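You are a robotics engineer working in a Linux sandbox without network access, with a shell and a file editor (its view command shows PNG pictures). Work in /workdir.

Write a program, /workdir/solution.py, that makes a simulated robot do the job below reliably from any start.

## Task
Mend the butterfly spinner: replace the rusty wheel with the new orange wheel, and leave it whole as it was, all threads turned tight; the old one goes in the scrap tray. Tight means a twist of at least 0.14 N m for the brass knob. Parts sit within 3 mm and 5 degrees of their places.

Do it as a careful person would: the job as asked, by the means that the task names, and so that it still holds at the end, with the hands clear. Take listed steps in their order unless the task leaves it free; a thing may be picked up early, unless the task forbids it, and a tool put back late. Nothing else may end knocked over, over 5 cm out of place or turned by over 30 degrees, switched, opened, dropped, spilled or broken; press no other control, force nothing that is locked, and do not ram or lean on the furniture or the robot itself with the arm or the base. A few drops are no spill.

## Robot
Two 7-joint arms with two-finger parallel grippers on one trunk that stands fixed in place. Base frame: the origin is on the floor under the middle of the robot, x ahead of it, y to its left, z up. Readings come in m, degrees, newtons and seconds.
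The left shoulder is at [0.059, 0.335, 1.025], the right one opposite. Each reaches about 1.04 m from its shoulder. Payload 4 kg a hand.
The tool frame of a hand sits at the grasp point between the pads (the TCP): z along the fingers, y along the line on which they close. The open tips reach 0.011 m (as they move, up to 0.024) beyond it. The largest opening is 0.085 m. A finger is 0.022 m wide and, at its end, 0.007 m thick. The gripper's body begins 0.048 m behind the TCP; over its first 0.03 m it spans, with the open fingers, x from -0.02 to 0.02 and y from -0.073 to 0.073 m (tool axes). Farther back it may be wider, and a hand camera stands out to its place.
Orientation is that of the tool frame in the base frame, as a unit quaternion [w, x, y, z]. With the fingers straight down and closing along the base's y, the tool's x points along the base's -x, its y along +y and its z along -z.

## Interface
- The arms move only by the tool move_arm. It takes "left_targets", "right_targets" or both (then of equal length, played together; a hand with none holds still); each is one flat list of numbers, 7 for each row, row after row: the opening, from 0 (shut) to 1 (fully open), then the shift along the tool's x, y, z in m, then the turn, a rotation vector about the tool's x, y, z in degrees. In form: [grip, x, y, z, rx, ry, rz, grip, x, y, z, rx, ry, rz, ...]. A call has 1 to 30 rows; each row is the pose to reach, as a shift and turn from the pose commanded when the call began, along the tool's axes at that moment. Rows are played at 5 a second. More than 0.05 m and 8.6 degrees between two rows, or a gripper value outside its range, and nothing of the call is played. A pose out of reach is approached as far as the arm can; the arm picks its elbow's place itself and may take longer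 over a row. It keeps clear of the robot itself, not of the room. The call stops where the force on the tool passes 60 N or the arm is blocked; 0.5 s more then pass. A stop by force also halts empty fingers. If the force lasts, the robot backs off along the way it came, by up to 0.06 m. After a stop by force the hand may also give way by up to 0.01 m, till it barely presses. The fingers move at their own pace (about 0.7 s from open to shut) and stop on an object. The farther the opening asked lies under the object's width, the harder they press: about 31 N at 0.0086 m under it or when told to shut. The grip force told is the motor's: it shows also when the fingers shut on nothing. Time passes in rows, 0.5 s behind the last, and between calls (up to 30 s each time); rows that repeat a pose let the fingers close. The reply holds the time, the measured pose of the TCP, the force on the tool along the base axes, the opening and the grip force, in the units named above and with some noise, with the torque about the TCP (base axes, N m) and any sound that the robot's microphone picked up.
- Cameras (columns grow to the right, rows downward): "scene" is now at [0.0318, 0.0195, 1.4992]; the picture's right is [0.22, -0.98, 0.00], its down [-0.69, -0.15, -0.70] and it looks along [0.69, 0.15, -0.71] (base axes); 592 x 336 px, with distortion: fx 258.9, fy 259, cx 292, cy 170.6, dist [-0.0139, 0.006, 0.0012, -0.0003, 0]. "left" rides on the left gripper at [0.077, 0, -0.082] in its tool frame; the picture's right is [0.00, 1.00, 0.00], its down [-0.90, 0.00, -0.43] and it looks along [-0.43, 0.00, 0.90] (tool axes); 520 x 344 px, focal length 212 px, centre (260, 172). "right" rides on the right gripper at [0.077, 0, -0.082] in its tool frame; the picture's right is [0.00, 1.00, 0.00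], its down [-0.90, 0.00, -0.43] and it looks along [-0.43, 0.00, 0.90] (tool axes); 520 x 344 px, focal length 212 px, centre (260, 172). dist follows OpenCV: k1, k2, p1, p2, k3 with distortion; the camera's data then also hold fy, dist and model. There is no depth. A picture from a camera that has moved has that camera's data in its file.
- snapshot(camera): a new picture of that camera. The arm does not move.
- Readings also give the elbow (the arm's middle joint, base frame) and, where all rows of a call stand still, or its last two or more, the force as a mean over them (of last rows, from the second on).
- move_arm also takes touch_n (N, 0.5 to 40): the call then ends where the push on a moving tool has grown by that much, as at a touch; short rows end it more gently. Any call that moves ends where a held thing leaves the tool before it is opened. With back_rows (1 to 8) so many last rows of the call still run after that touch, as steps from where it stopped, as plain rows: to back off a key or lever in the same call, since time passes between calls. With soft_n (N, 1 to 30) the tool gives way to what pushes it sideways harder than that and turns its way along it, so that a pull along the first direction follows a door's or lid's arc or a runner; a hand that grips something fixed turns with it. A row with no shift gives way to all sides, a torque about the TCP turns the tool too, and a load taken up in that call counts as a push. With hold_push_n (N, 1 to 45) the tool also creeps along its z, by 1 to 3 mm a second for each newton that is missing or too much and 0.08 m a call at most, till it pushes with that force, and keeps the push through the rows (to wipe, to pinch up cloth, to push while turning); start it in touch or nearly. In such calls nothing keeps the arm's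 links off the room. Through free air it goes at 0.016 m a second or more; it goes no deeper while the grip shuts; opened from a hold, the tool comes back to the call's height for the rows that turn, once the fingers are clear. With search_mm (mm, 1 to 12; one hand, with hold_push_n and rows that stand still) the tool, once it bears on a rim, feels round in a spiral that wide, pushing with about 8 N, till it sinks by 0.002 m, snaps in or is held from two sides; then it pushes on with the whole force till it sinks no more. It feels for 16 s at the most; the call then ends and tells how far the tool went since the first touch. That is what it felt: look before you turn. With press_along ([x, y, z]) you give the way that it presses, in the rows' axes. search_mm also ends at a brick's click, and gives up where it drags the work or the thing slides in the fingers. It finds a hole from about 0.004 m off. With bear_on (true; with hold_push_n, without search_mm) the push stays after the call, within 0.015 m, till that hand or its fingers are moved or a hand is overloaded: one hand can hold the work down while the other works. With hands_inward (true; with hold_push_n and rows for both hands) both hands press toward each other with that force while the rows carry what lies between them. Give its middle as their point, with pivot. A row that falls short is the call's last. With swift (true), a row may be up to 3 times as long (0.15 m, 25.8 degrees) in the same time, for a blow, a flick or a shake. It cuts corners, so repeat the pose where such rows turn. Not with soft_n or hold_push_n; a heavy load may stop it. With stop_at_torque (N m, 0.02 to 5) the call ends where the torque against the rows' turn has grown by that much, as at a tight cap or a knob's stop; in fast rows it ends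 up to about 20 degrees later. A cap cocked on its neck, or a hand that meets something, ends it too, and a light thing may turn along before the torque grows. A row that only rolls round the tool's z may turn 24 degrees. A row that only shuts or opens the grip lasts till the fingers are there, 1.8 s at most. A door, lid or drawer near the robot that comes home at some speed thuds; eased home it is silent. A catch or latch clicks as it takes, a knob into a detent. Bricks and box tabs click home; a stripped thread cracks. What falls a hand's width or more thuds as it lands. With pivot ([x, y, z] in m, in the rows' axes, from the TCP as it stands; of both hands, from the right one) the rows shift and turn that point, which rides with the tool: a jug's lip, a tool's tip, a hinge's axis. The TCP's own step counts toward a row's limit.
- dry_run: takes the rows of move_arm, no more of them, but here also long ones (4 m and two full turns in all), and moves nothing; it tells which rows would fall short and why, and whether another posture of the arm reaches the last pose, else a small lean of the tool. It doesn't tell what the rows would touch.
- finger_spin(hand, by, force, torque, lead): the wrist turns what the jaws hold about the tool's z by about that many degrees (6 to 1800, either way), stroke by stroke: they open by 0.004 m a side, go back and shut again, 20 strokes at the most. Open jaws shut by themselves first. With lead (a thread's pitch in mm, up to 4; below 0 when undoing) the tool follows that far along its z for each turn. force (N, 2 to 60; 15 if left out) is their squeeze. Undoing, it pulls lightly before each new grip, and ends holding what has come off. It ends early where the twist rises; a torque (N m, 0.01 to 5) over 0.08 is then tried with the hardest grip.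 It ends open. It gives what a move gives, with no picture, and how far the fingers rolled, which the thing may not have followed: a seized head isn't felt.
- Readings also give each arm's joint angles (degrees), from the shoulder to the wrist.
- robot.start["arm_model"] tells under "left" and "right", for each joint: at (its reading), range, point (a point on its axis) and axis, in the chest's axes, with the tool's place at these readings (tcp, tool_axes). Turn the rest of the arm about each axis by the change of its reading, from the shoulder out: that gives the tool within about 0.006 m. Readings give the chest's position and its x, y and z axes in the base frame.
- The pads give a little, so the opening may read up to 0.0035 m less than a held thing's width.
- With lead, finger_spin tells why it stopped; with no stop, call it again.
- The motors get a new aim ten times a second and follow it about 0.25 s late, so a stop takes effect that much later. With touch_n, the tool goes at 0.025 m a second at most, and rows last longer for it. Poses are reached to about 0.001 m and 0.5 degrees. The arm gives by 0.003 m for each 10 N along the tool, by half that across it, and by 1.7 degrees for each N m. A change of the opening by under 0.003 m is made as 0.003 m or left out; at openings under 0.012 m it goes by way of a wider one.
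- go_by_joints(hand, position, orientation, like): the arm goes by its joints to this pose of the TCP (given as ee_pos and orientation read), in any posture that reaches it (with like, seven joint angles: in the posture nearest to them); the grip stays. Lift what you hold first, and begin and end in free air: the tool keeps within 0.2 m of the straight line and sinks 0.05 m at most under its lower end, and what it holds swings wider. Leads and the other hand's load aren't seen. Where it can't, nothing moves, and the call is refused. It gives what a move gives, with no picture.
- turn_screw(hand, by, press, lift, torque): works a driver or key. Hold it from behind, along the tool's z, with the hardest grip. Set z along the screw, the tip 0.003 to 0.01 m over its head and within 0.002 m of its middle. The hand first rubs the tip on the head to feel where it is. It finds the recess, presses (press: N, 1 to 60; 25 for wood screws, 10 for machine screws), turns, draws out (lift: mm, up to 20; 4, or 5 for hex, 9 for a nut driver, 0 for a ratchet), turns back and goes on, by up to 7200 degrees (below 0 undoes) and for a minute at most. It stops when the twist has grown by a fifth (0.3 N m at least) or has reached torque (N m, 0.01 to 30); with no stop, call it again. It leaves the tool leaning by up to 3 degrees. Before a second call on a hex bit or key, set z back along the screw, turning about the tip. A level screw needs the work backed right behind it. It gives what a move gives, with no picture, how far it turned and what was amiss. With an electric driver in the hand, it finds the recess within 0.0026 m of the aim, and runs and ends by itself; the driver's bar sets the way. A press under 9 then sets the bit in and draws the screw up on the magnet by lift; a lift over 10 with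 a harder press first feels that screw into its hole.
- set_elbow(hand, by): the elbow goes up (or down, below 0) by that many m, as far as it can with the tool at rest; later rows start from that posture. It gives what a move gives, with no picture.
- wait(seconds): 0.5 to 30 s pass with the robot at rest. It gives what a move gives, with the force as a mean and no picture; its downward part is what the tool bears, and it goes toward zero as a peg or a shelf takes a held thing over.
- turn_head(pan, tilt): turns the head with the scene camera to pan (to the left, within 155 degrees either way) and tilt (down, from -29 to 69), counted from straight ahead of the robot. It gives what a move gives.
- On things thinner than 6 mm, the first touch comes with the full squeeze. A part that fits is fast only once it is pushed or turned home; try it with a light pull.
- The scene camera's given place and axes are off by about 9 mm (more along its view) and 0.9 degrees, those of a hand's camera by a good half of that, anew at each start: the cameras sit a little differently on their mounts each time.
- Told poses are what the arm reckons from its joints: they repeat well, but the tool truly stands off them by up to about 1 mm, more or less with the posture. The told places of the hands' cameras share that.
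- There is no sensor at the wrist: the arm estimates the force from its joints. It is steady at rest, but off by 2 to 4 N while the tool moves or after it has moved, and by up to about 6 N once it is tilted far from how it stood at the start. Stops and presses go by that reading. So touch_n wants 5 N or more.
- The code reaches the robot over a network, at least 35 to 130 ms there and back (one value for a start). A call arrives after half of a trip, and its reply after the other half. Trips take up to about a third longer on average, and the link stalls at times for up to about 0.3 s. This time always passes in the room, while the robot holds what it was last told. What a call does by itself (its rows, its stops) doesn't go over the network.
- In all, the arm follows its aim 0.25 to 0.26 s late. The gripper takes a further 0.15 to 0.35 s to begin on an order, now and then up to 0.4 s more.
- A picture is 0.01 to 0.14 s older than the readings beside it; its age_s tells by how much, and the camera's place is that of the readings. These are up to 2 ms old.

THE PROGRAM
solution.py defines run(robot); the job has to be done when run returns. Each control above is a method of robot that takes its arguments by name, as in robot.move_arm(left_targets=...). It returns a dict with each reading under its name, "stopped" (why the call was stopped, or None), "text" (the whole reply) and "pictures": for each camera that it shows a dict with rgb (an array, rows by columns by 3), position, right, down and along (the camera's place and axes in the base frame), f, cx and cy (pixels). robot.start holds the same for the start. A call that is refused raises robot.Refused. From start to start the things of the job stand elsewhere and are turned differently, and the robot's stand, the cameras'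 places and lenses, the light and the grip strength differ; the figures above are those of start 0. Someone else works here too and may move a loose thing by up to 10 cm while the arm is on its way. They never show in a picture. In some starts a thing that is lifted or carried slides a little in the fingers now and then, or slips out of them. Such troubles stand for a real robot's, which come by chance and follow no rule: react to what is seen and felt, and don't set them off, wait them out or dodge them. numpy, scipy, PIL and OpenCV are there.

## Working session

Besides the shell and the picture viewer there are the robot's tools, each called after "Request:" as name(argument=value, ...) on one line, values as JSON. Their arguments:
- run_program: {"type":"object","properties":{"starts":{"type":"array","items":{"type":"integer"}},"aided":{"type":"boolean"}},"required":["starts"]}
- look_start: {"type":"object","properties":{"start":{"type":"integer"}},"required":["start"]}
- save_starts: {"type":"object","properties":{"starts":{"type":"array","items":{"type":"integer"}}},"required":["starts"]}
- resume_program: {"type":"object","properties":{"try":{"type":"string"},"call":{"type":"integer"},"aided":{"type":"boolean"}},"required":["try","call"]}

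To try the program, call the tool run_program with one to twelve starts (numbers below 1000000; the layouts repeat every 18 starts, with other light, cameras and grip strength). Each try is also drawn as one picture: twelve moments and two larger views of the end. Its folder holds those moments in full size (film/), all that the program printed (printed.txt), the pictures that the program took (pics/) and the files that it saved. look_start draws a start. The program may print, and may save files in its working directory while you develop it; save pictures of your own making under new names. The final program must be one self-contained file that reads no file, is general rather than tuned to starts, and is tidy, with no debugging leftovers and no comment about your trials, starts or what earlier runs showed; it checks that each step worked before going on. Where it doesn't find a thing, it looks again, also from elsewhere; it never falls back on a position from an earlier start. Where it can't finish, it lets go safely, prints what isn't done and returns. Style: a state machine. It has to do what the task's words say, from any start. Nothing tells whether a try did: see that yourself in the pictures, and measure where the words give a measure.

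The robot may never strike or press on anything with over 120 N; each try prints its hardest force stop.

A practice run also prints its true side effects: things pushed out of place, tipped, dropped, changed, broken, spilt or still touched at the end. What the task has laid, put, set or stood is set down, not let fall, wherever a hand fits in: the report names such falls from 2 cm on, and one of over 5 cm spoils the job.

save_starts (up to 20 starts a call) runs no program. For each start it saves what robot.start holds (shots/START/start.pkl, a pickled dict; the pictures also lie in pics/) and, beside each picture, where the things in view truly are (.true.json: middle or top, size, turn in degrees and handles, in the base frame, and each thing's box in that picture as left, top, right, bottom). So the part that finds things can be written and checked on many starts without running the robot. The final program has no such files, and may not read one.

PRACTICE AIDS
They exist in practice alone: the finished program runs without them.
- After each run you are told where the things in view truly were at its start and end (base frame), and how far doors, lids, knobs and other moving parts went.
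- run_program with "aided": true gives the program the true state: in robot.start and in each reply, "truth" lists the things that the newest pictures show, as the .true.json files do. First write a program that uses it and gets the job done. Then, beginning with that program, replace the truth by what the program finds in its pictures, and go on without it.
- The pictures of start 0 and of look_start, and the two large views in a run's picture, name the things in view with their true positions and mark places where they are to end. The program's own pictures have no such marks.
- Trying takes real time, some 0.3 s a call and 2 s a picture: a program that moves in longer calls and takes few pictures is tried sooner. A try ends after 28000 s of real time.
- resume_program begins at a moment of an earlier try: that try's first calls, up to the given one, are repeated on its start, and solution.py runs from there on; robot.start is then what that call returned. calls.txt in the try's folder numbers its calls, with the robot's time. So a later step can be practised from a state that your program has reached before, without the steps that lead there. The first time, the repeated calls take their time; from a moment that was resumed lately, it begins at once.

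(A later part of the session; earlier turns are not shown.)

Request:
run_program(starts=[20004,20023,20042,20061,20080,20099,20118,20137,20156,20175,20194,20213])

```text
start 20004: the program ran to its end; ended at 563 s after 268 calls; force stops 0; side effects: none; picture: runs/025_start20004/film.png
truly, at the start (base frame, m): cast iron spinner foot middle [0.643, 0.146, 0.812], turned -138.0 degrees; new orange wheel middle [0.676, 0.445, 0.756], turned 153.0 degrees; green bead middle [0.643, 0.146, 0.826], turned -138.0 degrees; blue wheel middle [0.645, 0.131, 0.85], turned -78.0 degrees; red bead middle [0.643, 0.146, 0.867], turned -138.0 degrees; brass knob middle [0.643, 0.146, 0.892], turned -138.0 degrees; rusty wheel middle [0.63, 0.136, 0.807], turned -138.0 degrees; spinner scrap top [0.698, -0.18, 0.744], turned -90.0 degrees
truly, at the end (base frame, m): cast iron spinner foot middle [0.643, 0.146, 0.812], turned -138.0 degrees; new orange wheel middle [0.644, 0.16, 0.808], turned 101.0 degrees; green bead middle [0.644, 0.146, 0.826], turned -138.0 degrees; blue wheel middle [0.645, 0.131, 0.85], turned -77.0 degrees; red bead middle [0.644, 0.145, 0.867], turned -138.0 degrees; brass knob middle [0.643, 0.146, 0.892], turned 60.0 degrees; rusty wheel middle [0.689, -0.19, 0.759], turned -159.0 degrees; spinner scrap top [0.698, -0.18, 0.744], turned -90.0 degrees
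THREAD: the blue wheel slipped out of the fingers
The spinner is mended.

start 20023: the program ran to its end; ended at 486 s after 213 calls; force stops 0; side effects: none; picture: runs/025_start20023/film.png
truly, at the start (base frame, m): cast iron spinner foot middle [0.602, 0.015, 0.812], turned -83.0 degrees; new orange wheel middle [0.757, 0.238, 0.756], turned 122.0 degrees; green bead middle [0.602, 0.015, 0.826], turned -83.0 degrees; blue wheel middle [0.615, 0.008, 0.85], turned -23.0 degrees; brass knob middle [0.602, 0.015, 0.892], turned -83.0 degrees; rusty wheel middle [0.602, -0.002, 0.807], turned -83.0 degrees; spinner scrap top [0.698, -0.23, 0.744], turned -90.0 degrees
truly, at the end (base frame, m): cast iron spinner foot middle [0.602, 0.015, 0.812], turned -83.0 degrees; new orange wheel middle [0.59, 0.025, 0.808], turned 157.0 degrees; green bead middle [0.602, 0.015, 0.826], turned -88.0 degrees; blue wheel middle [0.615, 0.008, 0.85], turned -23.0 degrees; red bead middle [0.602, 0.015, 0.867], turned -93.0 degrees; brass knob middle [0.602, 0.015, 0.892], turned 119.0 degrees; rusty wheel middle [0.701, -0.252, 0.759], turned -95.0 degrees; spinner scrap top [0.698, -0.23, 0.744], turned -90.0 degrees
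The spinner is mended.

start 20042: the program ran to its end; ended at 512 s after 245 calls; force stops 0; side effects: none; picture: runs/025_start20042/film.png
truly, at the start (base frame, m): cast iron spinner foot middle [0.603, 0.138, 0.812], turned -91.0 degrees; new orange wheel middle [0.685, 0.434, 0.756], turned -95.0 degrees; green bead middle [0.603, 0.138, 0.826], turned -91.0 degrees; blue wheel middle [0.615, 0.129, 0.85], turned -31.0 degrees; red bead middle [0.603, 0.138, 0.867], turned -91.0 degrees; brass knob middle [0.603, 0.138, 0.892], turned -91.0 degrees; rusty wheel middle [0.601, 0.121, 0.807], turned -91.0 degrees; spinner scrap top [0.698, -0.23, 0.744], turned -90.0 degrees
truly, at the end (base frame, m): cast iron spinner foot middle [0.603, 0.138, 0.812], turned -91.0 degrees; new orange wheel middle [0.599, 0.123, 0.808], turned -90.0 degrees; green bead middle [0.602, 0.138, 0.826], turned -89.0 degrees; blue wheel middle [0.614, 0.128, 0.85], turned -31.0 degrees; red bead middle [0.602, 0.137, 0.867], turned -103.0 degrees; brass knob middle [0.603, 0.138, 0.892], turned 97.0 degrees; rusty wheel middle [0.698, -0.251, 0.759], turned -112.0 degrees; spinner scrap top [0.698, -0.23, 0.744], turned -90.0 degrees
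The spinner is mended.

start 20061: the program ran to its end; ended at 512 s after 239 calls; force stops 0; side effects: none; picture: runs/025_start20061/film.png
truly, at the start (base frame, m): cast iron spinner foot middle [0.604, 0.149, 0.812], turned -85.0 degrees; new orange wheel middle [0.743, 0.343, 0.756], turned 107.0 degrees; green bead middle [0.604, 0.149, 0.826], turned -85.0 degrees; blue wheel middle [0.617, 0.142, 0.85], turned -25.0 degrees; red bead middle [0.604, 0.149, 0.867], turned -85.0 degrees; brass knob middle [0.604, 0.149, 0.892], turned -85.0 degrees; rusty wheel middle [0.604, 0.132, 0.807], turned -85.0 degrees; spinner scrap top [0.698, -0.18, 0.744], turned -90.0 degrees; scrap tray middle [0.698, -0.18, 0.752], turned -90.0 degrees
truly, at the end (base frame, m): cast iron spinner foot middle [0.604, 0.149, 0.812], turned -85.0 degrees; new orange wheel middle [0.619, 0.154, 0.808], turned 34.0 degrees; green bead middle [0.605, 0.149, 0.826], turned -84.0 degrees; blue wheel middle [0.618, 0.142, 0.85], turned -24.0 degrees; red bead middle [0.604, 0.149, 0.867], turned -82.0 degrees; brass knob middle [0.604, 0.149, 0.892], turned -42.0 degrees; rusty wheel middle [0.697, -0.202, 0.759], turned -102.0 degrees; spinner scrap top [0.698, -0.18, 0.744], turned -90.0 degrees
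The spinner is mended.

start 20080: the program ran to its end; ended at 544 s after 230 calls; force stops 0; side effects: none; picture: runs/025_start20080/film.png
truly, at the start (base frame, m): cast iron spinner foot middle [0.633, 0.065, 0.812], turned -123.0 degrees; new orange wheel middle [0.726, 0.296, 0.756], turned -10.0 degrees; green bead middle [0.633, 0.065, 0.826], turned -123.0 degrees; blue wheel middle [0.638, 0.051, 0.85], turned -63.0 degrees; red bead middle [0.633, 0.065, 0.867], turned -123.0 degrees; brass knob middle [0.633, 0.065, 0.892], turned -123.0 degrees; rusty wheel middle [0.622, 0.052, 0.807], turned -123.0 degrees; spinner scrap top [0.698, -0.18, 0.744], turned -90.0 degrees
truly, at the end (base frame, m): cast iron spinner foot middle [0.633, 0.065, 0.812], turned -123.0 degrees; new orange wheel middle [0.647, 0.061, 0.808], turned -2.0 degrees; green bead middle [0.633, 0.065, 0.826], turned -122.0 degrees; blue wheel middle [0.638, 0.051, 0.85], turned -62.0 degrees; red bead middle [0.633, 0.065, 0.867], turned -122.0 degrees; brass knob middle [0.633, 0.065, 0.892], turned 71.0 degrees; rusty wheel middle [0.691, -0.197, 0.759], turned -136.0 degrees; spinner scrap top [0.698, -0.18, 0.744], turned -90.0 degrees
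The spinner is mended.

start 20099: the program ran to its end; ended at 500 s after 224 calls; force stops 0; side effects: none; picture: runs/025_start20099/film.png
truly, at the start (base frame, m): cast iron spinner foot middle [0.678, 0.149, 0.812], turned -128.0 degrees; new orange wheel middle [0.847, 0.491, 0.756], turned 140.0 degrees; green bead middle [0.678, 0.149, 0.826], turned -128.0 degrees; blue wheel middle [0.682, 0.135, 0.85], turned -68.0 degrees; brass knob middle [0.678, 0.149, 0.892], turned -128.0 degrees; rusty wheel middle [0.666, 0.137, 0.807], turned -128.0 degrees; spinner scrap top [0.748, -0.13, 0.744], turned -90.0 degrees
truly, at the end (base frame, m): cast iron spinner foot middle [0.678, 0.149, 0.812], turned -128.0 degrees; new orange wheel middle [0.676, 0.164, 0.808], turned 111.0 degrees; green bead middle [0.678, 0.149, 0.826], turned -129.0 degrees; blue wheel middle [0.683, 0.135, 0.85], turned -68.0 degrees; red bead middle [0.679, 0.149, 0.867], turned -122.0 degrees; brass knob middle [0.678, 0.149, 0.892], turned 70.0 degrees; rusty wheel middle [0.737, -0.142, 0.759], turned -147.0 degrees; spinner scrap top [0.748, -0.13, 0.744], turned -90.0 degrees
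The spinner is mended.

start 20118: the program ran to its end; ended at 527 s after 221 calls; force stops 0; side effects: none; picture: runs/025_start20118/film.png
truly, at the start (base frame, m): cast iron spinner foot middle [0.714, 0.079, 0.812], turned -74.0 degrees; new orange wheel middle [0.606, 0.286, 0.756], turned 94.0 degrees; green bead middle [0.714, 0.079, 0.826], turned -74.0 degrees; blue wheel middle [0.728, 0.074, 0.85], turned -14.0 degrees; red bead middle [0.714, 0.079, 0.867], turned -74.0 degrees; brass knob middle [0.714, 0.079, 0.892], turned -74.0 degrees; rusty wheel middle [0.717, 0.062, 0.807], turned -74.0 degrees; spinner scrap top [0.698, -0.23, 0.744], turned -90.0 degrees; scrap tray middle [0.698, -0.23, 0.752], turned -90.0 degrees
truly, at the end (base frame, m): cast iron spinner foot middle [0.714, 0.079, 0.812], turned -74.0 degrees; new orange wheel middle [0.727, 0.087, 0.808], turned 46.0 degrees; green bead middle [0.714, 0.079, 0.826], turned -77.0 degrees; blue wheel middle [0.729, 0.074, 0.85], turned -13.0 degrees; red bead middle [0.714, 0.079, 0.867], turned -84.0 degrees; brass knob middle [0.714, 0.079, 0.892], turned 162.0 degrees; rusty wheel middle [0.699, -0.253, 0.759], turned -95.0 degrees; spinner scrap top [0.698, -0.23, 0.744], turned -90.0 degrees
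The spinner is mended.

start 20137: the program ran to its end; ended at 540 s after 245 calls; force stops 0; side effects: none; picture: runs/025_start20137/film.png
truly, at the start (base frame, m): cast iron spinner foot middle [0.675, 0.139, 0.812], turned -93.0 degrees; new orange wheel middle [0.752, 0.543, 0.756], turned 124.0 degrees; green bead middle [0.675, 0.139, 0.826], turned -93.0 degrees; blue wheel middle [0.687, 0.129, 0.85], turned -33.0 degrees; red bead middle [0.675, 0.139, 0.867], turned -93.0 degrees; brass knob middle [0.675, 0.139, 0.892], turned -93.0 degrees; rusty wheel middle [0.672, 0.122, 0.807], turned -93.0 degrees; spinner scrap top [0.698, -0.13, 0.744], turned -90.0 degrees
truly, at the end (base frame, m): cast iron spinner foot middle [0.675, 0.138, 0.812], turned -93.0 degrees; new orange wheel middle [0.665, 0.149, 0.808], turned 147.0 degrees; green bead middle [0.675, 0.138, 0.826], turned -92.0 degrees; blue wheel middle [0.687, 0.129, 0.85], turned -34.0 degrees; red bead middle [0.675, 0.138, 0.867], turned -92.0 degrees; brass knob middle [0.675, 0.138, 0.892], turned -46.0 degrees; rusty wheel middle [0.695, -0.152, 0.759], turned -112.0 degrees; spinner scrap top [0.698, -0.13, 0.744], turned -90.0 degrees
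The spinner is mended.

start 20156: the program ran to its end; ended at 516 s after 233 calls; force stops 0; side effects: none; picture: runs/025_start20156/film.png
truly, at the start (base frame, m): cast iron spinner foot middle [0.67, 0.21, 0.812], turned -48.0 degrees; new orange wheel middle [0.734, 0.563, 0.756], turned -56.0 degrees; green bead middle [0.67, 0.21, 0.826], turned -48.0 degrees; blue wheel middle [0.685, 0.212, 0.85], turned 12.0 degrees; brass knob middle [0.67, 0.21, 0.892], turned -48.0 degrees; rusty wheel middle [0.68, 0.197, 0.807], turned -48.0 degrees; spinner scrap top [0.748, -0.08, 0.744], turned -90.0 degrees
truly, at the end (base frame, m): cast iron spinner foot middle [0.67, 0.21, 0.812], turned -48.0 degrees; new orange wheel middle [0.677, 0.196, 0.808], turned -48.0 degrees; green bead middle [0.67, 0.21, 0.826], turned -47.0 degrees; blue wheel middle [0.685, 0.211, 0.85], turned 12.0 degrees; brass knob middle [0.67, 0.21, 0.892], turned 148.0 degrees; rusty wheel middle [0.754, -0.099, 0.759], turned -68.0 degrees; spinner scrap top [0.748, -0.08, 0.744], turned -90.0 degrees
The spinner is mended.

start 20175: the program ran to its end; ended at 568 s after 227 calls; force stops 0; side effects: none; picture: runs/025_start20175/film.png
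truly, at the start (base frame, m): cast iron spinner foot middle [0.693, 0.132, 0.812], turned -64.0 degrees; new orange wheel middle [0.766, 0.494, 0.756], turned -159.0 degrees; green bead middle [0.693, 0.132, 0.826], turned -64.0 degrees; blue wheel middle [0.708, 0.13, 0.85], turned -4.0 degrees; brass knob middle [0.693, 0.132, 0.892], turned -64.0 degrees; rusty wheel middle [0.699, 0.116, 0.807], turned -64.0 degrees; spinner scrap top [0.748, -0.13, 0.744], turned -90.0 degrees
truly, at the end (base frame, m): cast iron spinner foot middle [0.693, 0.132, 0.812], turned -64.0 degrees; new orange wheel middle [0.679, 0.137, 0.808], turned 176.0 degrees; green bead middle [0.693, 0.133, 0.826], turned -66.0 degrees; blue wheel middle [0.708, 0.129, 0.85], turned -5.0 degrees; red bead middle [0.694, 0.132, 0.867], turned -65.0 degrees; brass knob middle [0.693, 0.132, 0.892], turned -18.0 degrees; rusty wheel middle [0.754, -0.151, 0.759], turned -80.0 degrees; spinner scrap top [0.748, -0.13, 0.744], turned -90.0 degrees
The spinner is mended.

start 20194: the program ran to its end; ended at 565 s after 252 calls; force stops 0; side effects: none; picture: runs/025_start20194/film.png
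truly, at the start (base frame, m): cast iron spinner foot middle [0.686, 0.196, 0.812], turned -78.0 degrees; new orange wheel middle [0.812, 0.396, 0.756], turned 101.0 degrees; green bead middle [0.686, 0.196, 0.826], turned -78.0 degrees; blue wheel middle [0.7, 0.19, 0.85], turned -18.0 degrees; red bead middle [0.686, 0.196, 0.867], turned -78.0 degrees; brass knob middle [0.686, 0.196, 0.892], turned -78.0 degrees; rusty wheel middle [0.688, 0.179, 0.807], turned -78.0 degrees; spinner scrap top [0.748, -0.13, 0.744], turned -90.0 degrees
truly, at the end (base frame, m): cast iron spinner foot middle [0.686, 0.196, 0.812], turned -78.0 degrees; new orange wheel middle [0.7, 0.203, 0.808], turned 43.0 degrees; green bead middle [0.686, 0.196, 0.826], turned -36.0 degrees; blue wheel middle [0.7, 0.19, 0.85], turned -18.0 degrees; red bead middle [0.686, 0.196, 0.867], turned -75.0 degrees; brass knob middle [0.686, 0.196, 0.892], turned 113.0 degrees; rusty wheel middle [0.748, -0.149, 0.759], turned -96.0 degrees; spinner scrap top [0.748, -0.13, 0.744], turned -90.0 degrees
PARK: the green bead slipped out of the fingers
RESCUE: the fingers did not close on the green bead
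The spinner is mended.

start 20213: the program ran to its end; ended at 512 s after 226 calls; force stops 0; side effects: none; picture: runs/025_start20213/film.png
truly, at the start (base frame, m): cast iron spinner foot middle [0.604, 0.033, 0.812], turned -28.0 degrees; new orange wheel middle [0.64, 0.46, 0.756], turned 119.0 degrees; green bead middle [0.604, 0.033, 0.826], turned -28.0 degrees; blue wheel middle [0.617, 0.04, 0.85], turned 32.0 degrees; brass knob middle [0.604, 0.033, 0.892], turned -28.0 degrees; rusty wheel middle [0.618, 0.023, 0.807], turned -28.0 degrees; spinner scrap top [0.698, -0.23, 0.744], turned -90.0 degrees
truly, at the end (base frame, m): cast iron spinner foot middle [0.604, 0.033, 0.812], turned -28.0 degrees; new orange wheel middle [0.607, 0.048, 0.808], turned 93.0 degrees; green bead middle [0.604, 0.033, 0.826], turned -19.0 degrees; blue wheel middle [0.617, 0.04, 0.85], turned 31.0 degrees; red bead middle [0.604, 0.033, 0.867], turned -23.0 degrees; brass knob middle [0.604, 0.033, 0.892], turned 156.0 degrees; rusty wheel middle [0.714, -0.247, 0.759], turned -40.0 degrees; spinner scrap top [0.698, -0.23, 0.744], turned -90.0 degrees
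FETCH: the blue wheel does not stand where it was seen
The spinner is mended.
```

```bash
cd /workdir && ls && ls dev && cmp dev/main.py dev/main_v7.py && wc -l dev/main.py solution.py && ls -t | head; ls -d */ | head -50
```

```text
__pycache__
dev
pics
runs
shots
solution.py
start0
tmp
ba.py
drops.py
exp9.py
exp_align.py
exp_drop.py
exp_rescue.py
exp_small.py
kin.py
lg.sh
lib0.py
lib1.py
main.py
main_v1.py
main_v2.py
main_v3.py
main_v4.py
main_v5.py
main_v6.py
main_v7.py
margins.py
mock.py
mock2.py
mock_align.py
resc.py
screws.py
show.py
t_bias.py
t_bias2.py
t_bm.py
t_body.py
t_cal.py
t_cal2.py
t_cal3.py
t_cal4.py
t_cal5.py
t_col.py
t_fing.py
t_fing2.py
t_grip.py
t_hand.py
t_hist.py
t_ik.py
t_k.py
t_kick.py
t_kpics.py
t_lie.py
t_lie2.py
t_lie3.py
t_lie4.py
t_map.py
t_num.py
t_off.py
t_prof.py
t_r.py
t_small.py
t_stray.py
t_survey.py
t_top.py
t_tray5.py
t_tray6.py
t_w.py
t_wing.py
t_yaw.py
tail.py
vis.py
  1209 dev/main.py
  1260 solution.py
  2469 total
runs
solution.py
dev
tmp
__pycache__
shots
pics
start0
__pycache__/
dev/
pics/
runs/
shots/
start0/
tmp/
```

```bash
cd /workdir && sed -n 1,420p dev/main.py
```

```text
"""Mend the butterfly spinner with the left arm.

The knob is unscrewed, beads and wheels are lifted off the rod and parked on the table, the rusty wheel goes into
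the tray, and the stack is built up again on the orange wheel. Beads and hubs are held with the hand leaning, so
that the rod passes in front of the palm and the hand camera looks straight down the bore. A part that slips is
sought from several sides, taken as it lies and stood up again.
Lengths are in m, angles in degrees, and the heights of parts count from the table top.
"""
from collections import Counter
from dataclasses import dataclass
from enum import Enum, auto

import cv2
import numpy as np
from scipy.ndimage import map_coordinates
from scipy.optimize import least_squares
from scipy.spatial.transform import Rotation


@dataclass(frozen=True)
class Part:
    name: str
    tint: str         # colour of its round body
    edge: str         # colour that shows this body's outline best
    width: float      # opening of the fingers that hold it
    length: float     # of its round body
    radius: float     # of its outline from above
    outline: float    # height of that outline over its underside
    seat: float       # height of its underside on the rod
    hold: float       # height of the finger tips over its underside
    lean: float = 38  # of the hand that holds it
    wings: str = ''   # colour of its butterflies

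    @property
    def span(self):
        return 0.095 if self.wings else 0.04


KNOB = Part('brass knob', 'brass', 'gold', 0.0272, 0.019, 0.0134, 0.013, 0.135, 0.0012, lean=0)
RED = Part('red bead', 'red', 'red', 0.0215, 0.014, 0.0109, 0.007, 0.120, 0.0025)
BLUE = Part('blue wheel', 'brass', 'gold', 0.0232, 0.024, 0.0112, 0.024, 0.096, 0.0105, wings='blue')
GREEN = Part('green bead', 'green', 'green', 0.0287, 0.020, 0.0151, 0.010, 0.076, 0.003)
RUSTY = Part('rusty wheel', 'rust', 'rust', 0.0232, 0.024, 0.0115, 0.024, 0.052, 0.0105, wings='rust')
ORANGE = Part('orange wheel', 'brass', 'gold', 0.0232, 0.024, 0.0112, 0.024, 0.052, 0.0105, wings='orange')
AS_FOUND = (RUSTY, GREEN, BLUE, RED, KNOB)
MENDED = (ORANGE, GREEN, BLUE, RED, KNOB)

# The spinner and the tray
TABLE_GUESS = 0.74
FOOT_RADIUS, FOOT_HEIGHT = 0.0695, 0.015
ROD_TIP, THREAD_START, PITCH = 0.144, 0.141, 0.001
WIRE_HEIGHT, WING_HEIGHT, WING_RADIUS, WHEEL_HEIGHT = 0.009, 0.02, 0.057, 0.035
KNOB_HEIGHT, KNOB_NECK, KNOB_TILT_ON_BALL = 0.034, 0.005, 123
TRAY_HALF, TRAY_FLOOR, TRAY_RIM = 0.115, 0.004, 0.025
TIGHT = 0.3

# The robot
SHOULDER = np.array([0.059, 0.335, 1.025])
WRIST_BACK, WRIST_NEAREST, WRIST_FARTHEST = 0.309, 0.27, 0.712
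FULL_OPENING, HALF_PAD = 0.085, 0.011
CAMERA = np.array([0.077, 0.0, -0.082])
OPEN_CORNER, FINGER_THICKNESS = np.array([0.011, 0.0414, 0.008]), 0.008
EASY_POSTURE = [20, 10, 0, 98, 10, 52, -25]
RIGHT_HAND_ASIDE = np.array([0.40, -0.40, 1.15])
# Balls (x, y, z, radius) that fill the half-open hand in the tool frame; the first four are the finger tips
HAND = np.array([[x, y, 0.016, 0.005] for x in (-0.006, 0.006) for y in (-0.027, 0.027)]
                + [[0, side * y, z, radius] for side in (-1, 1) for y, z, radius in ((0.034, -0.015, 0.014),
                                                                                      (0.048, -0.058, 0.022))]
                + [[0, 0, -0.1, 0.042], [0, 0, -0.16, 0.05], [0, 0, -0.23, 0.055], [0.077, 0, -0.1, 0.03]])

# The way of working
LOOK_LEAN, STANDING_LEANS = 38, (-15, 55)
GRIP_DEPTH, STROKE = 0.0125, 300
CARRY_HEIGHT, LOOK_HEIGHT, CLOSE_HEIGHT, SURVEY_HEIGHT = 0.156, 0.32, 0.175, 0.45
SURVEY_PLACES = ((0.55, 0.2), (0.55, 0.5), (0.55, -0.05))
MOST_REPEATS, MOST_STEPS = 6, 200

UP = np.array([0.0, 0.0, 1.0])
CELL = 0.003
GRID = np.moveaxis(np.mgrid[0.3:1.15:CELL, -0.65:1.0:CELL], 0, -1)

# Each tint: a measure of colour that is zero on grey, and the share of the brightness from which it is certain
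TINTS = {
    'red': (lambda r, g, b: np.minimum(r - g, r - 2 * g + b), 0.3),
    'green': (lambda r, g, b: g - np.maximum(r, b), 0.2),
    'blue': (lambda r, g, b: b - np.maximum(r, g), 0.12),
    'brass': (lambda r, g, b: np.minimum(2 * (g - b) - 0.84 * (r - b), 2 * r - g - b), 0.1),
    'gold': (lambda r, g, b: (r + g - 2 * b) / (r + g + b + 0.25), None),
    'orange': (lambda r, g, b: r - g, 0.11),
    'rust': (lambda r, g, b: r - g, 0.055),
    'wire': (lambda r, g, b: 0.2 + r - b, None),
    'dark': (lambda r, g, b: 2 - np.minimum(np.minimum(r, g), b), None),
}


class Setback(Exception):
    """A step did not work."""


# ---------------------------------------------------------------- geometry

def unit(angle):
    angle = np.radians(angle)
    return np.stack([np.cos(angle), np.sin(angle)], -1)


def at(xy, z):
    xy = np.asarray(xy, float)[..., :2]
    return np.concatenate([xy, np.full(xy.shape[:-1] + (1,), z)], -1)


def distance(a, b):
    return np.linalg.norm(np.subtract(a, b), axis=-1)


def wrap(angle, period=360):
    return (angle + period / 2) % period - period / 2


def tool_turn(heading, lean):
    """Fingers down and leaning toward the heading, with the camera on the far side."""
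    return Rotation.from_euler('xyz', np.stack(np.broadcast_arrays(180, -lean, heading), -1), degrees=True)


def easy_heading(xy):
    """A heading that suits the arm: away from its shoulder, with the wrist a little bent."""
    away = np.asarray(xy) - SHOULDER[:2]
    return np.degrees(np.arctan2(away[..., 1], away[..., 0])) + 10


def finger_length(width):
    """How far the tips reach beyond the TCP at an opening."""
    return np.sqrt(0.05715 ** 2 - (width / 2 - 0.0051) ** 2) - 0.0327


def hold_point(part, lean):
    """The middle of a held part's underside, in the tool frame."""
    sin, cos = np.sin(np.radians(lean)), np.cos(np.radians(lean))
    drop = part.hold + GRIP_DEPTH * cos + HALF_PAD * np.abs(sin)
    return np.stack([-drop * sin, 0 * drop, finger_length(part.width) - GRIP_DEPTH + drop * cos], -1)


def hold_pose(part, xy, z, heading, lean=None):
    """The pose that holds a part upright with its underside at this place."""
    lean = part.lean if lean is None else lean
    turn = tool_turn(heading, lean)
    return at(xy, z) - turn.apply(hold_point(part, lean)), turn


def look_pose(xy, z, heading, lean=LOOK_LEAN):
    """The pose that puts the hand camera at this place."""
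    turn = tool_turn(heading, lean)
    return at(xy, z) - turn.apply(CAMERA), turn


def hand_balls(poses):
    return poses[0][:, None] + np.einsum('pij,bj->pbi', poses[1].as_matrix(), HAND[:, :3])


def leeway(poses, table, columns):
    """For each pose, the hand's gap to the table and to columns (x, y, radius, height), or the arm's reach to spare."""
    balls = hand_balls(poses) - table * UP
    gaps = [(balls[..., 2] - HAND[:, 3])[:, 4:].min(1)]
    for x, y, radius, height in columns:
        gaps.append((np.maximum(distance(balls[..., :2], (x, y)) - radius, balls[..., 2] - height) - HAND[:, 3]).min(1))
    for rise in (0, CARRY_HEIGHT):
        stretch = distance(poses[0] + rise * UP - poses[1].apply([0, 0, WRIST_BACK]), SHOULDER)
        gaps += [WRIST_FARTHEST - stretch, stretch - WRIST_NEAREST]
    return np.min(gaps, 0)


# ---------------------------------------------------------------- seeing

def sample(image, pixels):
    return cv2.remap(image, pixels.astype(np.float32), None, cv2.INTER_LINEAR)


def blur(image, sigma):
    return cv2.GaussianBlur(image.astype(np.float32), (0, 0), sigma)


def steepest_falls(image, pixels, normals, reach):
    """Where the image falls most steeply along each normal, in pixels, and by how much."""
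    offsets = np.arange(-reach - 0.75, reach + 0.8, 0.25)
    profile = sample(image, pixels[:, None] + offsets[:, None] * normals[:, None])
    fall = cv2.GaussianBlur(profile[:, :-6] - profile[:, 6:], (9, 1), 1.5)
    best = fall.argmax(1)
    inner = np.clip(best, 1, fall.shape[1] - 2)
    a, b, c = (fall[np.arange(len(fall)), inner + k] for k in (-1, 0, 1))
    shift = offsets[inner + 3] + 0.25 * np.clip((c - a) / (2 * (2 * b - a - c) + 1e-9), -1, 1)
    return shift, np.where(best == inner, np.maximum(b, 0), 0)


@dataclass
class Circle:
    middle: np.ndarray
    radius: float
    seen: float          # share of the outline that was found
    pixels: np.ndarray


class View:
    """A picture and its camera. Colours are scaled so that the table is a neutral grey."""

    def __init__(self, picture, mount, table, white=None):
        self.picture, self.table = picture, table
        self.remount(mount)
        self.white = self.table_colour() if white is None else white
        self.rgb = picture['rgb'].astype(np.float32) / self.white

    def remount(self, mount):
        """Corrects the told camera by a shift and a turn in its own axes."""
        told = Rotation.from_matrix(np.array([self.picture[k] for k in ('right', 'down', 'along')]).T)
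        self.position = self.picture['position'] + told.apply(mount[:3])
        self.axes = (told * Rotation.from_rotvec(mount[3:])).as_matrix()

    def project(self, points):
        lens = self.picture
        local = (points - self.position) @ self.axes
        x, y = (np.clip(local[..., k] / np.maximum(local[..., 2], 1e-3), -3, 3) for k in (0, 1))
        k1, k2, p1, p2, k3 = lens.get('dist', np.zeros(5))
        rr = x * x + y * y
        gain = 1 + rr * (k1 + rr * (k2 + rr * k3))
        u = x * gain + 2 * p1 * x * y + p2 * (rr + 2 * x * x)
        v = y * gain + 2 * p2 * x * y + p1 * (rr + 2 * y * y)
        return np.stack([lens['cx'] - 0.5 + lens['f'] * u, lens['cy'] - 0.5 + lens.get('fy', lens['f']) * v], -1)

    def pixels(self, xy, height):
        return self.project(at(xy, self.table + height))

    def places(self, pixels, height):
        """Where the rays of these pixels meet a level plane."""
        lens = self.picture
        matrix = np.array([[lens['f'], 0, lens['cx'] - 0.5], [0, lens.get('fy', lens['f']), lens['cy'] - 0.5],
                           [0, 0, 1]])
        rays = at(cv2.undistortPoints(pixels.reshape(-1, 1, 2), matrix, lens.get('dist'))[:, 0], 1) @ self.axes.T
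        return self.position[:2] + rays[:, :2] * (self.table + height - self.position[2]) / rays[:, 2:]

    def level(self, image, xy, height):
        """The image's values at places of a level plane."""
        return sample(image, self.pixels(xy, height))

    def table_colour(self):
        """The commonest bright colour within the arm's reach."""
        near = GRID[(GRID[..., 0] > 0.5) & (distance(GRID, SHOULDER[:2]) < 0.85)][None, ::3]
        colours = self.level(blur(self.picture['rgb'], 2), near, 0)[0] + 1
        colours = colours[colours.sum(1) > 0.7 * np.percentile(colours.sum(1), 80)]
        chroma = np.log(colours[:, [0, 2]] / colours[:, [1]])
        counts, xs, ys = np.histogram2d(*chroma.T, bins=150, range=[[-0.75, 0.75]] * 2)
        i, j = np.unravel_index(blur(counts, 1.5).argmax(), counts.shape)
        return np.median(colours[np.abs(chroma - [xs[i], ys[j]] - 0.005).max(1) < 0.03], 0)

    def tint(self, name):
        return np.maximum(TINTS[name][0](*np.moveaxis(self.rgb, -1, 0)), 0)

    def mask(self, name):
        return np.clip(2 * self.tint(name) / (self.rgb.sum(-1) + 0.3) / TINTS[name][1] - 1, 0, 1)

    def shades(self, height):
        """Brightness, green over red and blue over green on the grid."""
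        r, g, b = np.moveaxis(self.level(blur(self.rgb, 1.5), GRID, height), -1, 0)
        light = (r + g + b) / 3
        return light, (g - r) / (light + 1e-3), (b - g) / (light + 1e-3)

    def bare_table(self):
        light, green, blue = self.shades(0)
        return (light > 0.35) & (np.abs(blur(green, 1.5)) < 0.03) & (np.abs(blur(blue, 1.5)) < 0.032)

    def circle(self, tint, guess, height, radius, reach, sized=False):
        """Fits a level round outline near guess; with sized, its radius stays as given."""
        image = self.tint(tint)
        pixel = distance(at(guess, self.table + height), self.position) / self.picture['f']
        around = unit(np.arange(0, 360, 4))
        steps = np.arange(-reach, reach + pixel / 2, pixel)
        middles = guess + np.stack(np.meshgrid(steps, steps), -1).reshape(-1, 2)
        inside, outside = (self.level(image, middles[:, None] + (radius + side * pixel) * around, height)
                           for side in (-1.5, 1.5))
        middle = middles[np.sqrt(np.maximum(inside - outside, 0)).sum(1).argmax()]
        design = np.c_[around, np.full(len(around), 0.0 if sized else 1.0)]
        for span in (2.5, 2, 1.5):
            rim = self.pixels(middle + radius * around, height)
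            outward = self.pixels(middle + (radius + pixel) * around, height) - rim
            shift, strength = steepest_falls(image, rim, outward, span)
            weight = np.minimum(strength / (np.percentile(strength, 75) + 1e-6), 1) * (strength > 0.03)
            change = np.zeros(3)
            for scale in (2, 1, 0.6, 0.6):
                w = (weight / (1 + ((shift - design @ change) / scale) ** 2)) ** 2
                change = np.linalg.solve(design.T @ (design * w[:, None]) + 0.01 * np.eye(3), design.T @ (w * shift))
            middle, radius = middle + pixel * change[:2], radius + pixel * change[2]
        good = (np.abs(shift - design @ change) < 0.7) & (weight > 0.25)
        return Circle(middle, radius, good.mean(), (rim + shift[:, None] * outward)[good])

    def foot(self, guess, reach=0.006):
        """The middle of the spinner's foot, or None."""
        found = self.circle('dark', guess, FOOT_HEIGHT, FOOT_RADIUS, reach, sized=True)
        inside = self.level(self.rgb, found.middle + 0.9 * FOOT_RADIUS * unit(np.arange(0, 360, 5))[None], FOOT_HEIGHT)
        return found.middle if found.seen > 0.2 and np.median(inside.min(-1)) < 0.6 else None

    def body(self, part, guess, bottom, reach, least_seen=0.6):
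        """The middle of an upright part's round body, or None."""
        found = self.circle(part.edge, guess, bottom + part.outline, part.radius, reach)
        return found.middle if found.seen > least_seen and abs(found.radius / part.radius - 1) < 0.13 else None

    def finger_corner(self, image, pose, side, reach):
        """The pixel of a fully open finger's front corner in an image of darkness, and the share of its edges found."""
        def pixel(points):
            return self.project(pose[0] + pose[1].apply((OPEN_CORNER + points) * [1, side, 1]))

        edges = (([0, 0.0015, 0], [0, 0.0065, 0]), ([-0.002, 0, 0], [-0.018, 0, 0]),
                 ([0, FINGER_THICKNESS, -0.002], [0, FINGER_THICKNESS, -0.009]))
        points, normals = [], []
        for ends in edges:
            line = pixel(np.linspace(*ends, 10))
            normal = (line[-1] - line[0])[::-1] * [1, -1] / distance(line[-1], line[0])
            points.append(line)
            normals.append(np.tile(normal * np.sign(normal @ (line[0] - pixel([0, 0.002, -0.01]))), (10, 1)))
        points, normals = np.vstack(points), np.vstack(normals)
        shifts = np.mgrid[-reach:reach + 1, -reach:reach + 1].reshape(2, -1).T
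        inside, outside = (sample(image, shifts[:, None] + points + step * normals) for step in (-1.2, 1.2))
        shift = shifts[np.sqrt(np.maximum(inside - outside, 0)).sum(1).argmax()]
        offset, strength = steepest_falls(image, points + shift, normals, 2)
        found = strength > 0.05
        fit = least_squares(lambda d: (normals @ d - offset) * found, np.zeros(2), loss='cauchy', f_scale=0.3)
        return pixel(np.zeros(3)) + shift + fit.x, np.mean(found & (np.abs(fit.fun) < 0.7))

    def calibrate(self, finger_image, pose, guess):
        """From over the whole spinner: the camera's mount, the rod's place and the table's height, or None."""
        knob_height = KNOB.seat + KNOB.outline
        corners = pose[0] + pose[1].apply(OPEN_CORNER * [[1, -1, 1], [1, 1, 1]])

        def misfit(x):
            self.remount(x[:6])
            self.table = x[8]
            knob_radii = distance(self.places(knob.pixels, knob_height), x[6:8])
            foot_radii = distance(self.places(foot.pixels, FOOT_HEIGHT), x[6:8])
            return np.r_[3 * (self.project(corners) - [pixel for pixel, _ in fingers]).ravel(),
                         (knob_radii - knob_radii.mean()) / 0.0008, (foot_radii - FOOT_RADIUS) / 0.0014, x[:6] / 0.03]

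        x = np.r_[np.zeros(6), guess, self.table]
        self.remount(x[:6])
        for reach, least_seen in ((25, 0.4), (4, 0.4), (3, 0.55)):
            fingers = [self.finger_corner(finger_image, pose, side, reach) for side in (-1, 1)]
            knob = self.circle(KNOB.tint, x[6:8], knob_height, KNOB.radius, reach * 0.001)
            foot = max((self.circle('dark', knob.middle, FOOT_HEIGHT, FOOT_RADIUS * size, 0.008)
                        for size in (0.96, 1, 1.04)), key=lambda circle: circle.seen)
            if knob.seen < 0.5 or foot.seen < 0.25 or min(seen for _, seen in fingers) < least_seen:
                return None
            x = least_squares(misfit, x, x_scale=1e-3).x
            misfit(x)
        return (x[:6], x[6:8], x[8]) if np.abs(x[:3]).max() < 0.025 and np.abs(x[3:6]).max() < 0.05 else None

    def find_wheel(self, part, bottom, allowed):
        """The rough middle of three butterflies, or None."""
        wings = blur(self.level(self.mask(part.wings), GRID, bottom + WING_HEIGHT), 0.012 / CELL)
        shifted = [np.roll(wings, -np.rint(WING_RADIUS * unit(angle) / CELL).astype(int), (0, 1))
                   for angle in range(0, 360, 10)]
        peaks = [np.sqrt(np.maximum(shifted[k] - shifted[(k + 6) % 36], 0)) for k in range(36)]
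        score = np.max([sum(peaks[k::12]) for k in range(12)], 0) * allowed
        return GRID.reshape(-1, 2)[score.argmax()] if score.max() > 1.5 else None

    def find_small(self, part, allowed):
        """The rough middle of a bead or the knob on the table, or None."""
        mask = self.level(self.mask(part.tint), GRID, part.outline)
        score = (blur(mask, 0.6 * part.radius / CELL) - blur(mask, 2.5 * part.radius / CELL)) * allowed
        return GRID.reshape(-1, 2)[score.argmax()] if score.max() > 0.25 else None

    def find_tray(self, allowed, least=0.55):
        """The middle of the square of cool grey, or None."""
        light, green, blue = self.shades(TRAY_RIM / 2)
        plain = (light > 0.4) & (np.abs(green - 0.04) < 0.1) & (np.abs(blue - 0.04) < 0.1)
        grey = (np.clip((green + 0.15 * blue - 0.034) / 0.014, -1, 1) * plain).astype(np.float32)
        offsets = np.moveaxis(np.mgrid[-70:71, -70:71], 0, -1) * CELL
        score = np.zeros_like(grey)
        for yaw in range(0, 90, 6):
            size = np.maximum(np.abs(offsets @ unit(yaw)), np.abs(offsets @ unit(yaw + 90)))
            inside, band = size < TRAY_HALF, (size >= TRAY_HALF) & (size < TRAY_HALF + 0.025)
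            score = np.maximum(score, cv2.filter2D(grey, -1, inside / inside.sum() - band / band.sum()) * allowed)
        return GRID.reshape(-1, 2)[score.argmax()] if score.max() > least else None

    def wing_moment(self, part, middle, bottom):
        """How strongly a wheel's butterflies show round this middle, and the rough direction of one."""
        angles = np.arange(0, 360, 2)
        ring = middle + np.linspace(0.04, 0.08, 20)[:, None, None] * unit(angles)
        wings = self.level(self.mask(part.wings), ring, bottom + WING_HEIGHT)
        moment = np.mean(wings * np.exp(3j * np.radians(angles)))
        return abs(moment), np.angle(moment, deg=True) / 3

    def wheel_yaw(self, part, middle, bottom):
        """The direction of one of a wheel's three wires."""
        rough = self.wing_moment(part, middle, bottom)[1]
        turns = np.arange(-14, 14.1, 0.5)
        angles = (rough + np.array([0, 120, 240])[:, None] + turns).ravel()
        ring = middle + np.linspace(0.022, 0.034, 15)[:, None, None] * unit(angles)
        wires = self.level(self.tint('wire'), ring, bottom + WIRE_HEIGHT).reshape(-1, len(turns)).mean(0)
        wires = np.maximum(wires - 0.6 * np.median(wires) - 0.4 * wires.max(), 0)
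        return rough + wires @ turns / (wires.sum() + 1e-9)

    def on_rod(self, part, rod):
        """Whether a wheel is on the rod, or a bead or the knob is on top of it."""
        if part.wings:
            return self.wing_moment(part, rod, part.seat)[0] > 0.05
        ring = rod + part.radius * np.array([0.78, 0.88])[:, None, None] * unit(np.arange(0, 360, 10))
        return self.level(self.mask(part.tint), ring, part.seat + part.outline).mean() > 0.45

    def patches(self, tint, radius, points):
        """How well the picture shows a patch of this colour and size at each point."""
        mask, size = self.mask(tint), radius * self.picture['f'] / (self.position[2] - self.table)
        image = np.sqrt(np.maximum(blur(mask, 0.6 * size) - blur(mask, 2 * size), 0))
        return map_coordinates(image, np.moveaxis(self.project(points), -1, 0)[::-1], order=1)

    def lie(self, part, middle):
        """The middle and the axis of a bead or the knob: it stands unless its shape from above has a direction."""
        offsets = np.moveaxis(np.mgrid[-35:36, -35:36], 0, -1) * 0.001
        mask = 2 * self.level(self.mask(part.tint), middle[:2] + offsets, middle[2] - self.table) - 1
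        near, azimuths, scores = distance(offsets, 0) < 0.012, np.arange(0, 360, 6), []
        for azimuth in azimuths:
            along, across = offsets @ unit(azimuth), np.abs(offsets @ unit(azimuth + 90))
            neck = (along > 0) & (along < KNOB_HEIGHT - KNOB.length / 2) & (across < KNOB_NECK) & (part is KNOB)
            shape = neck | ((2 * along / part.length) ** 4 + (across / part.radius) ** 4 < 1)
            scores.append(cv2.filter2D(mask, -1, shape / shape.sum())[near])
```

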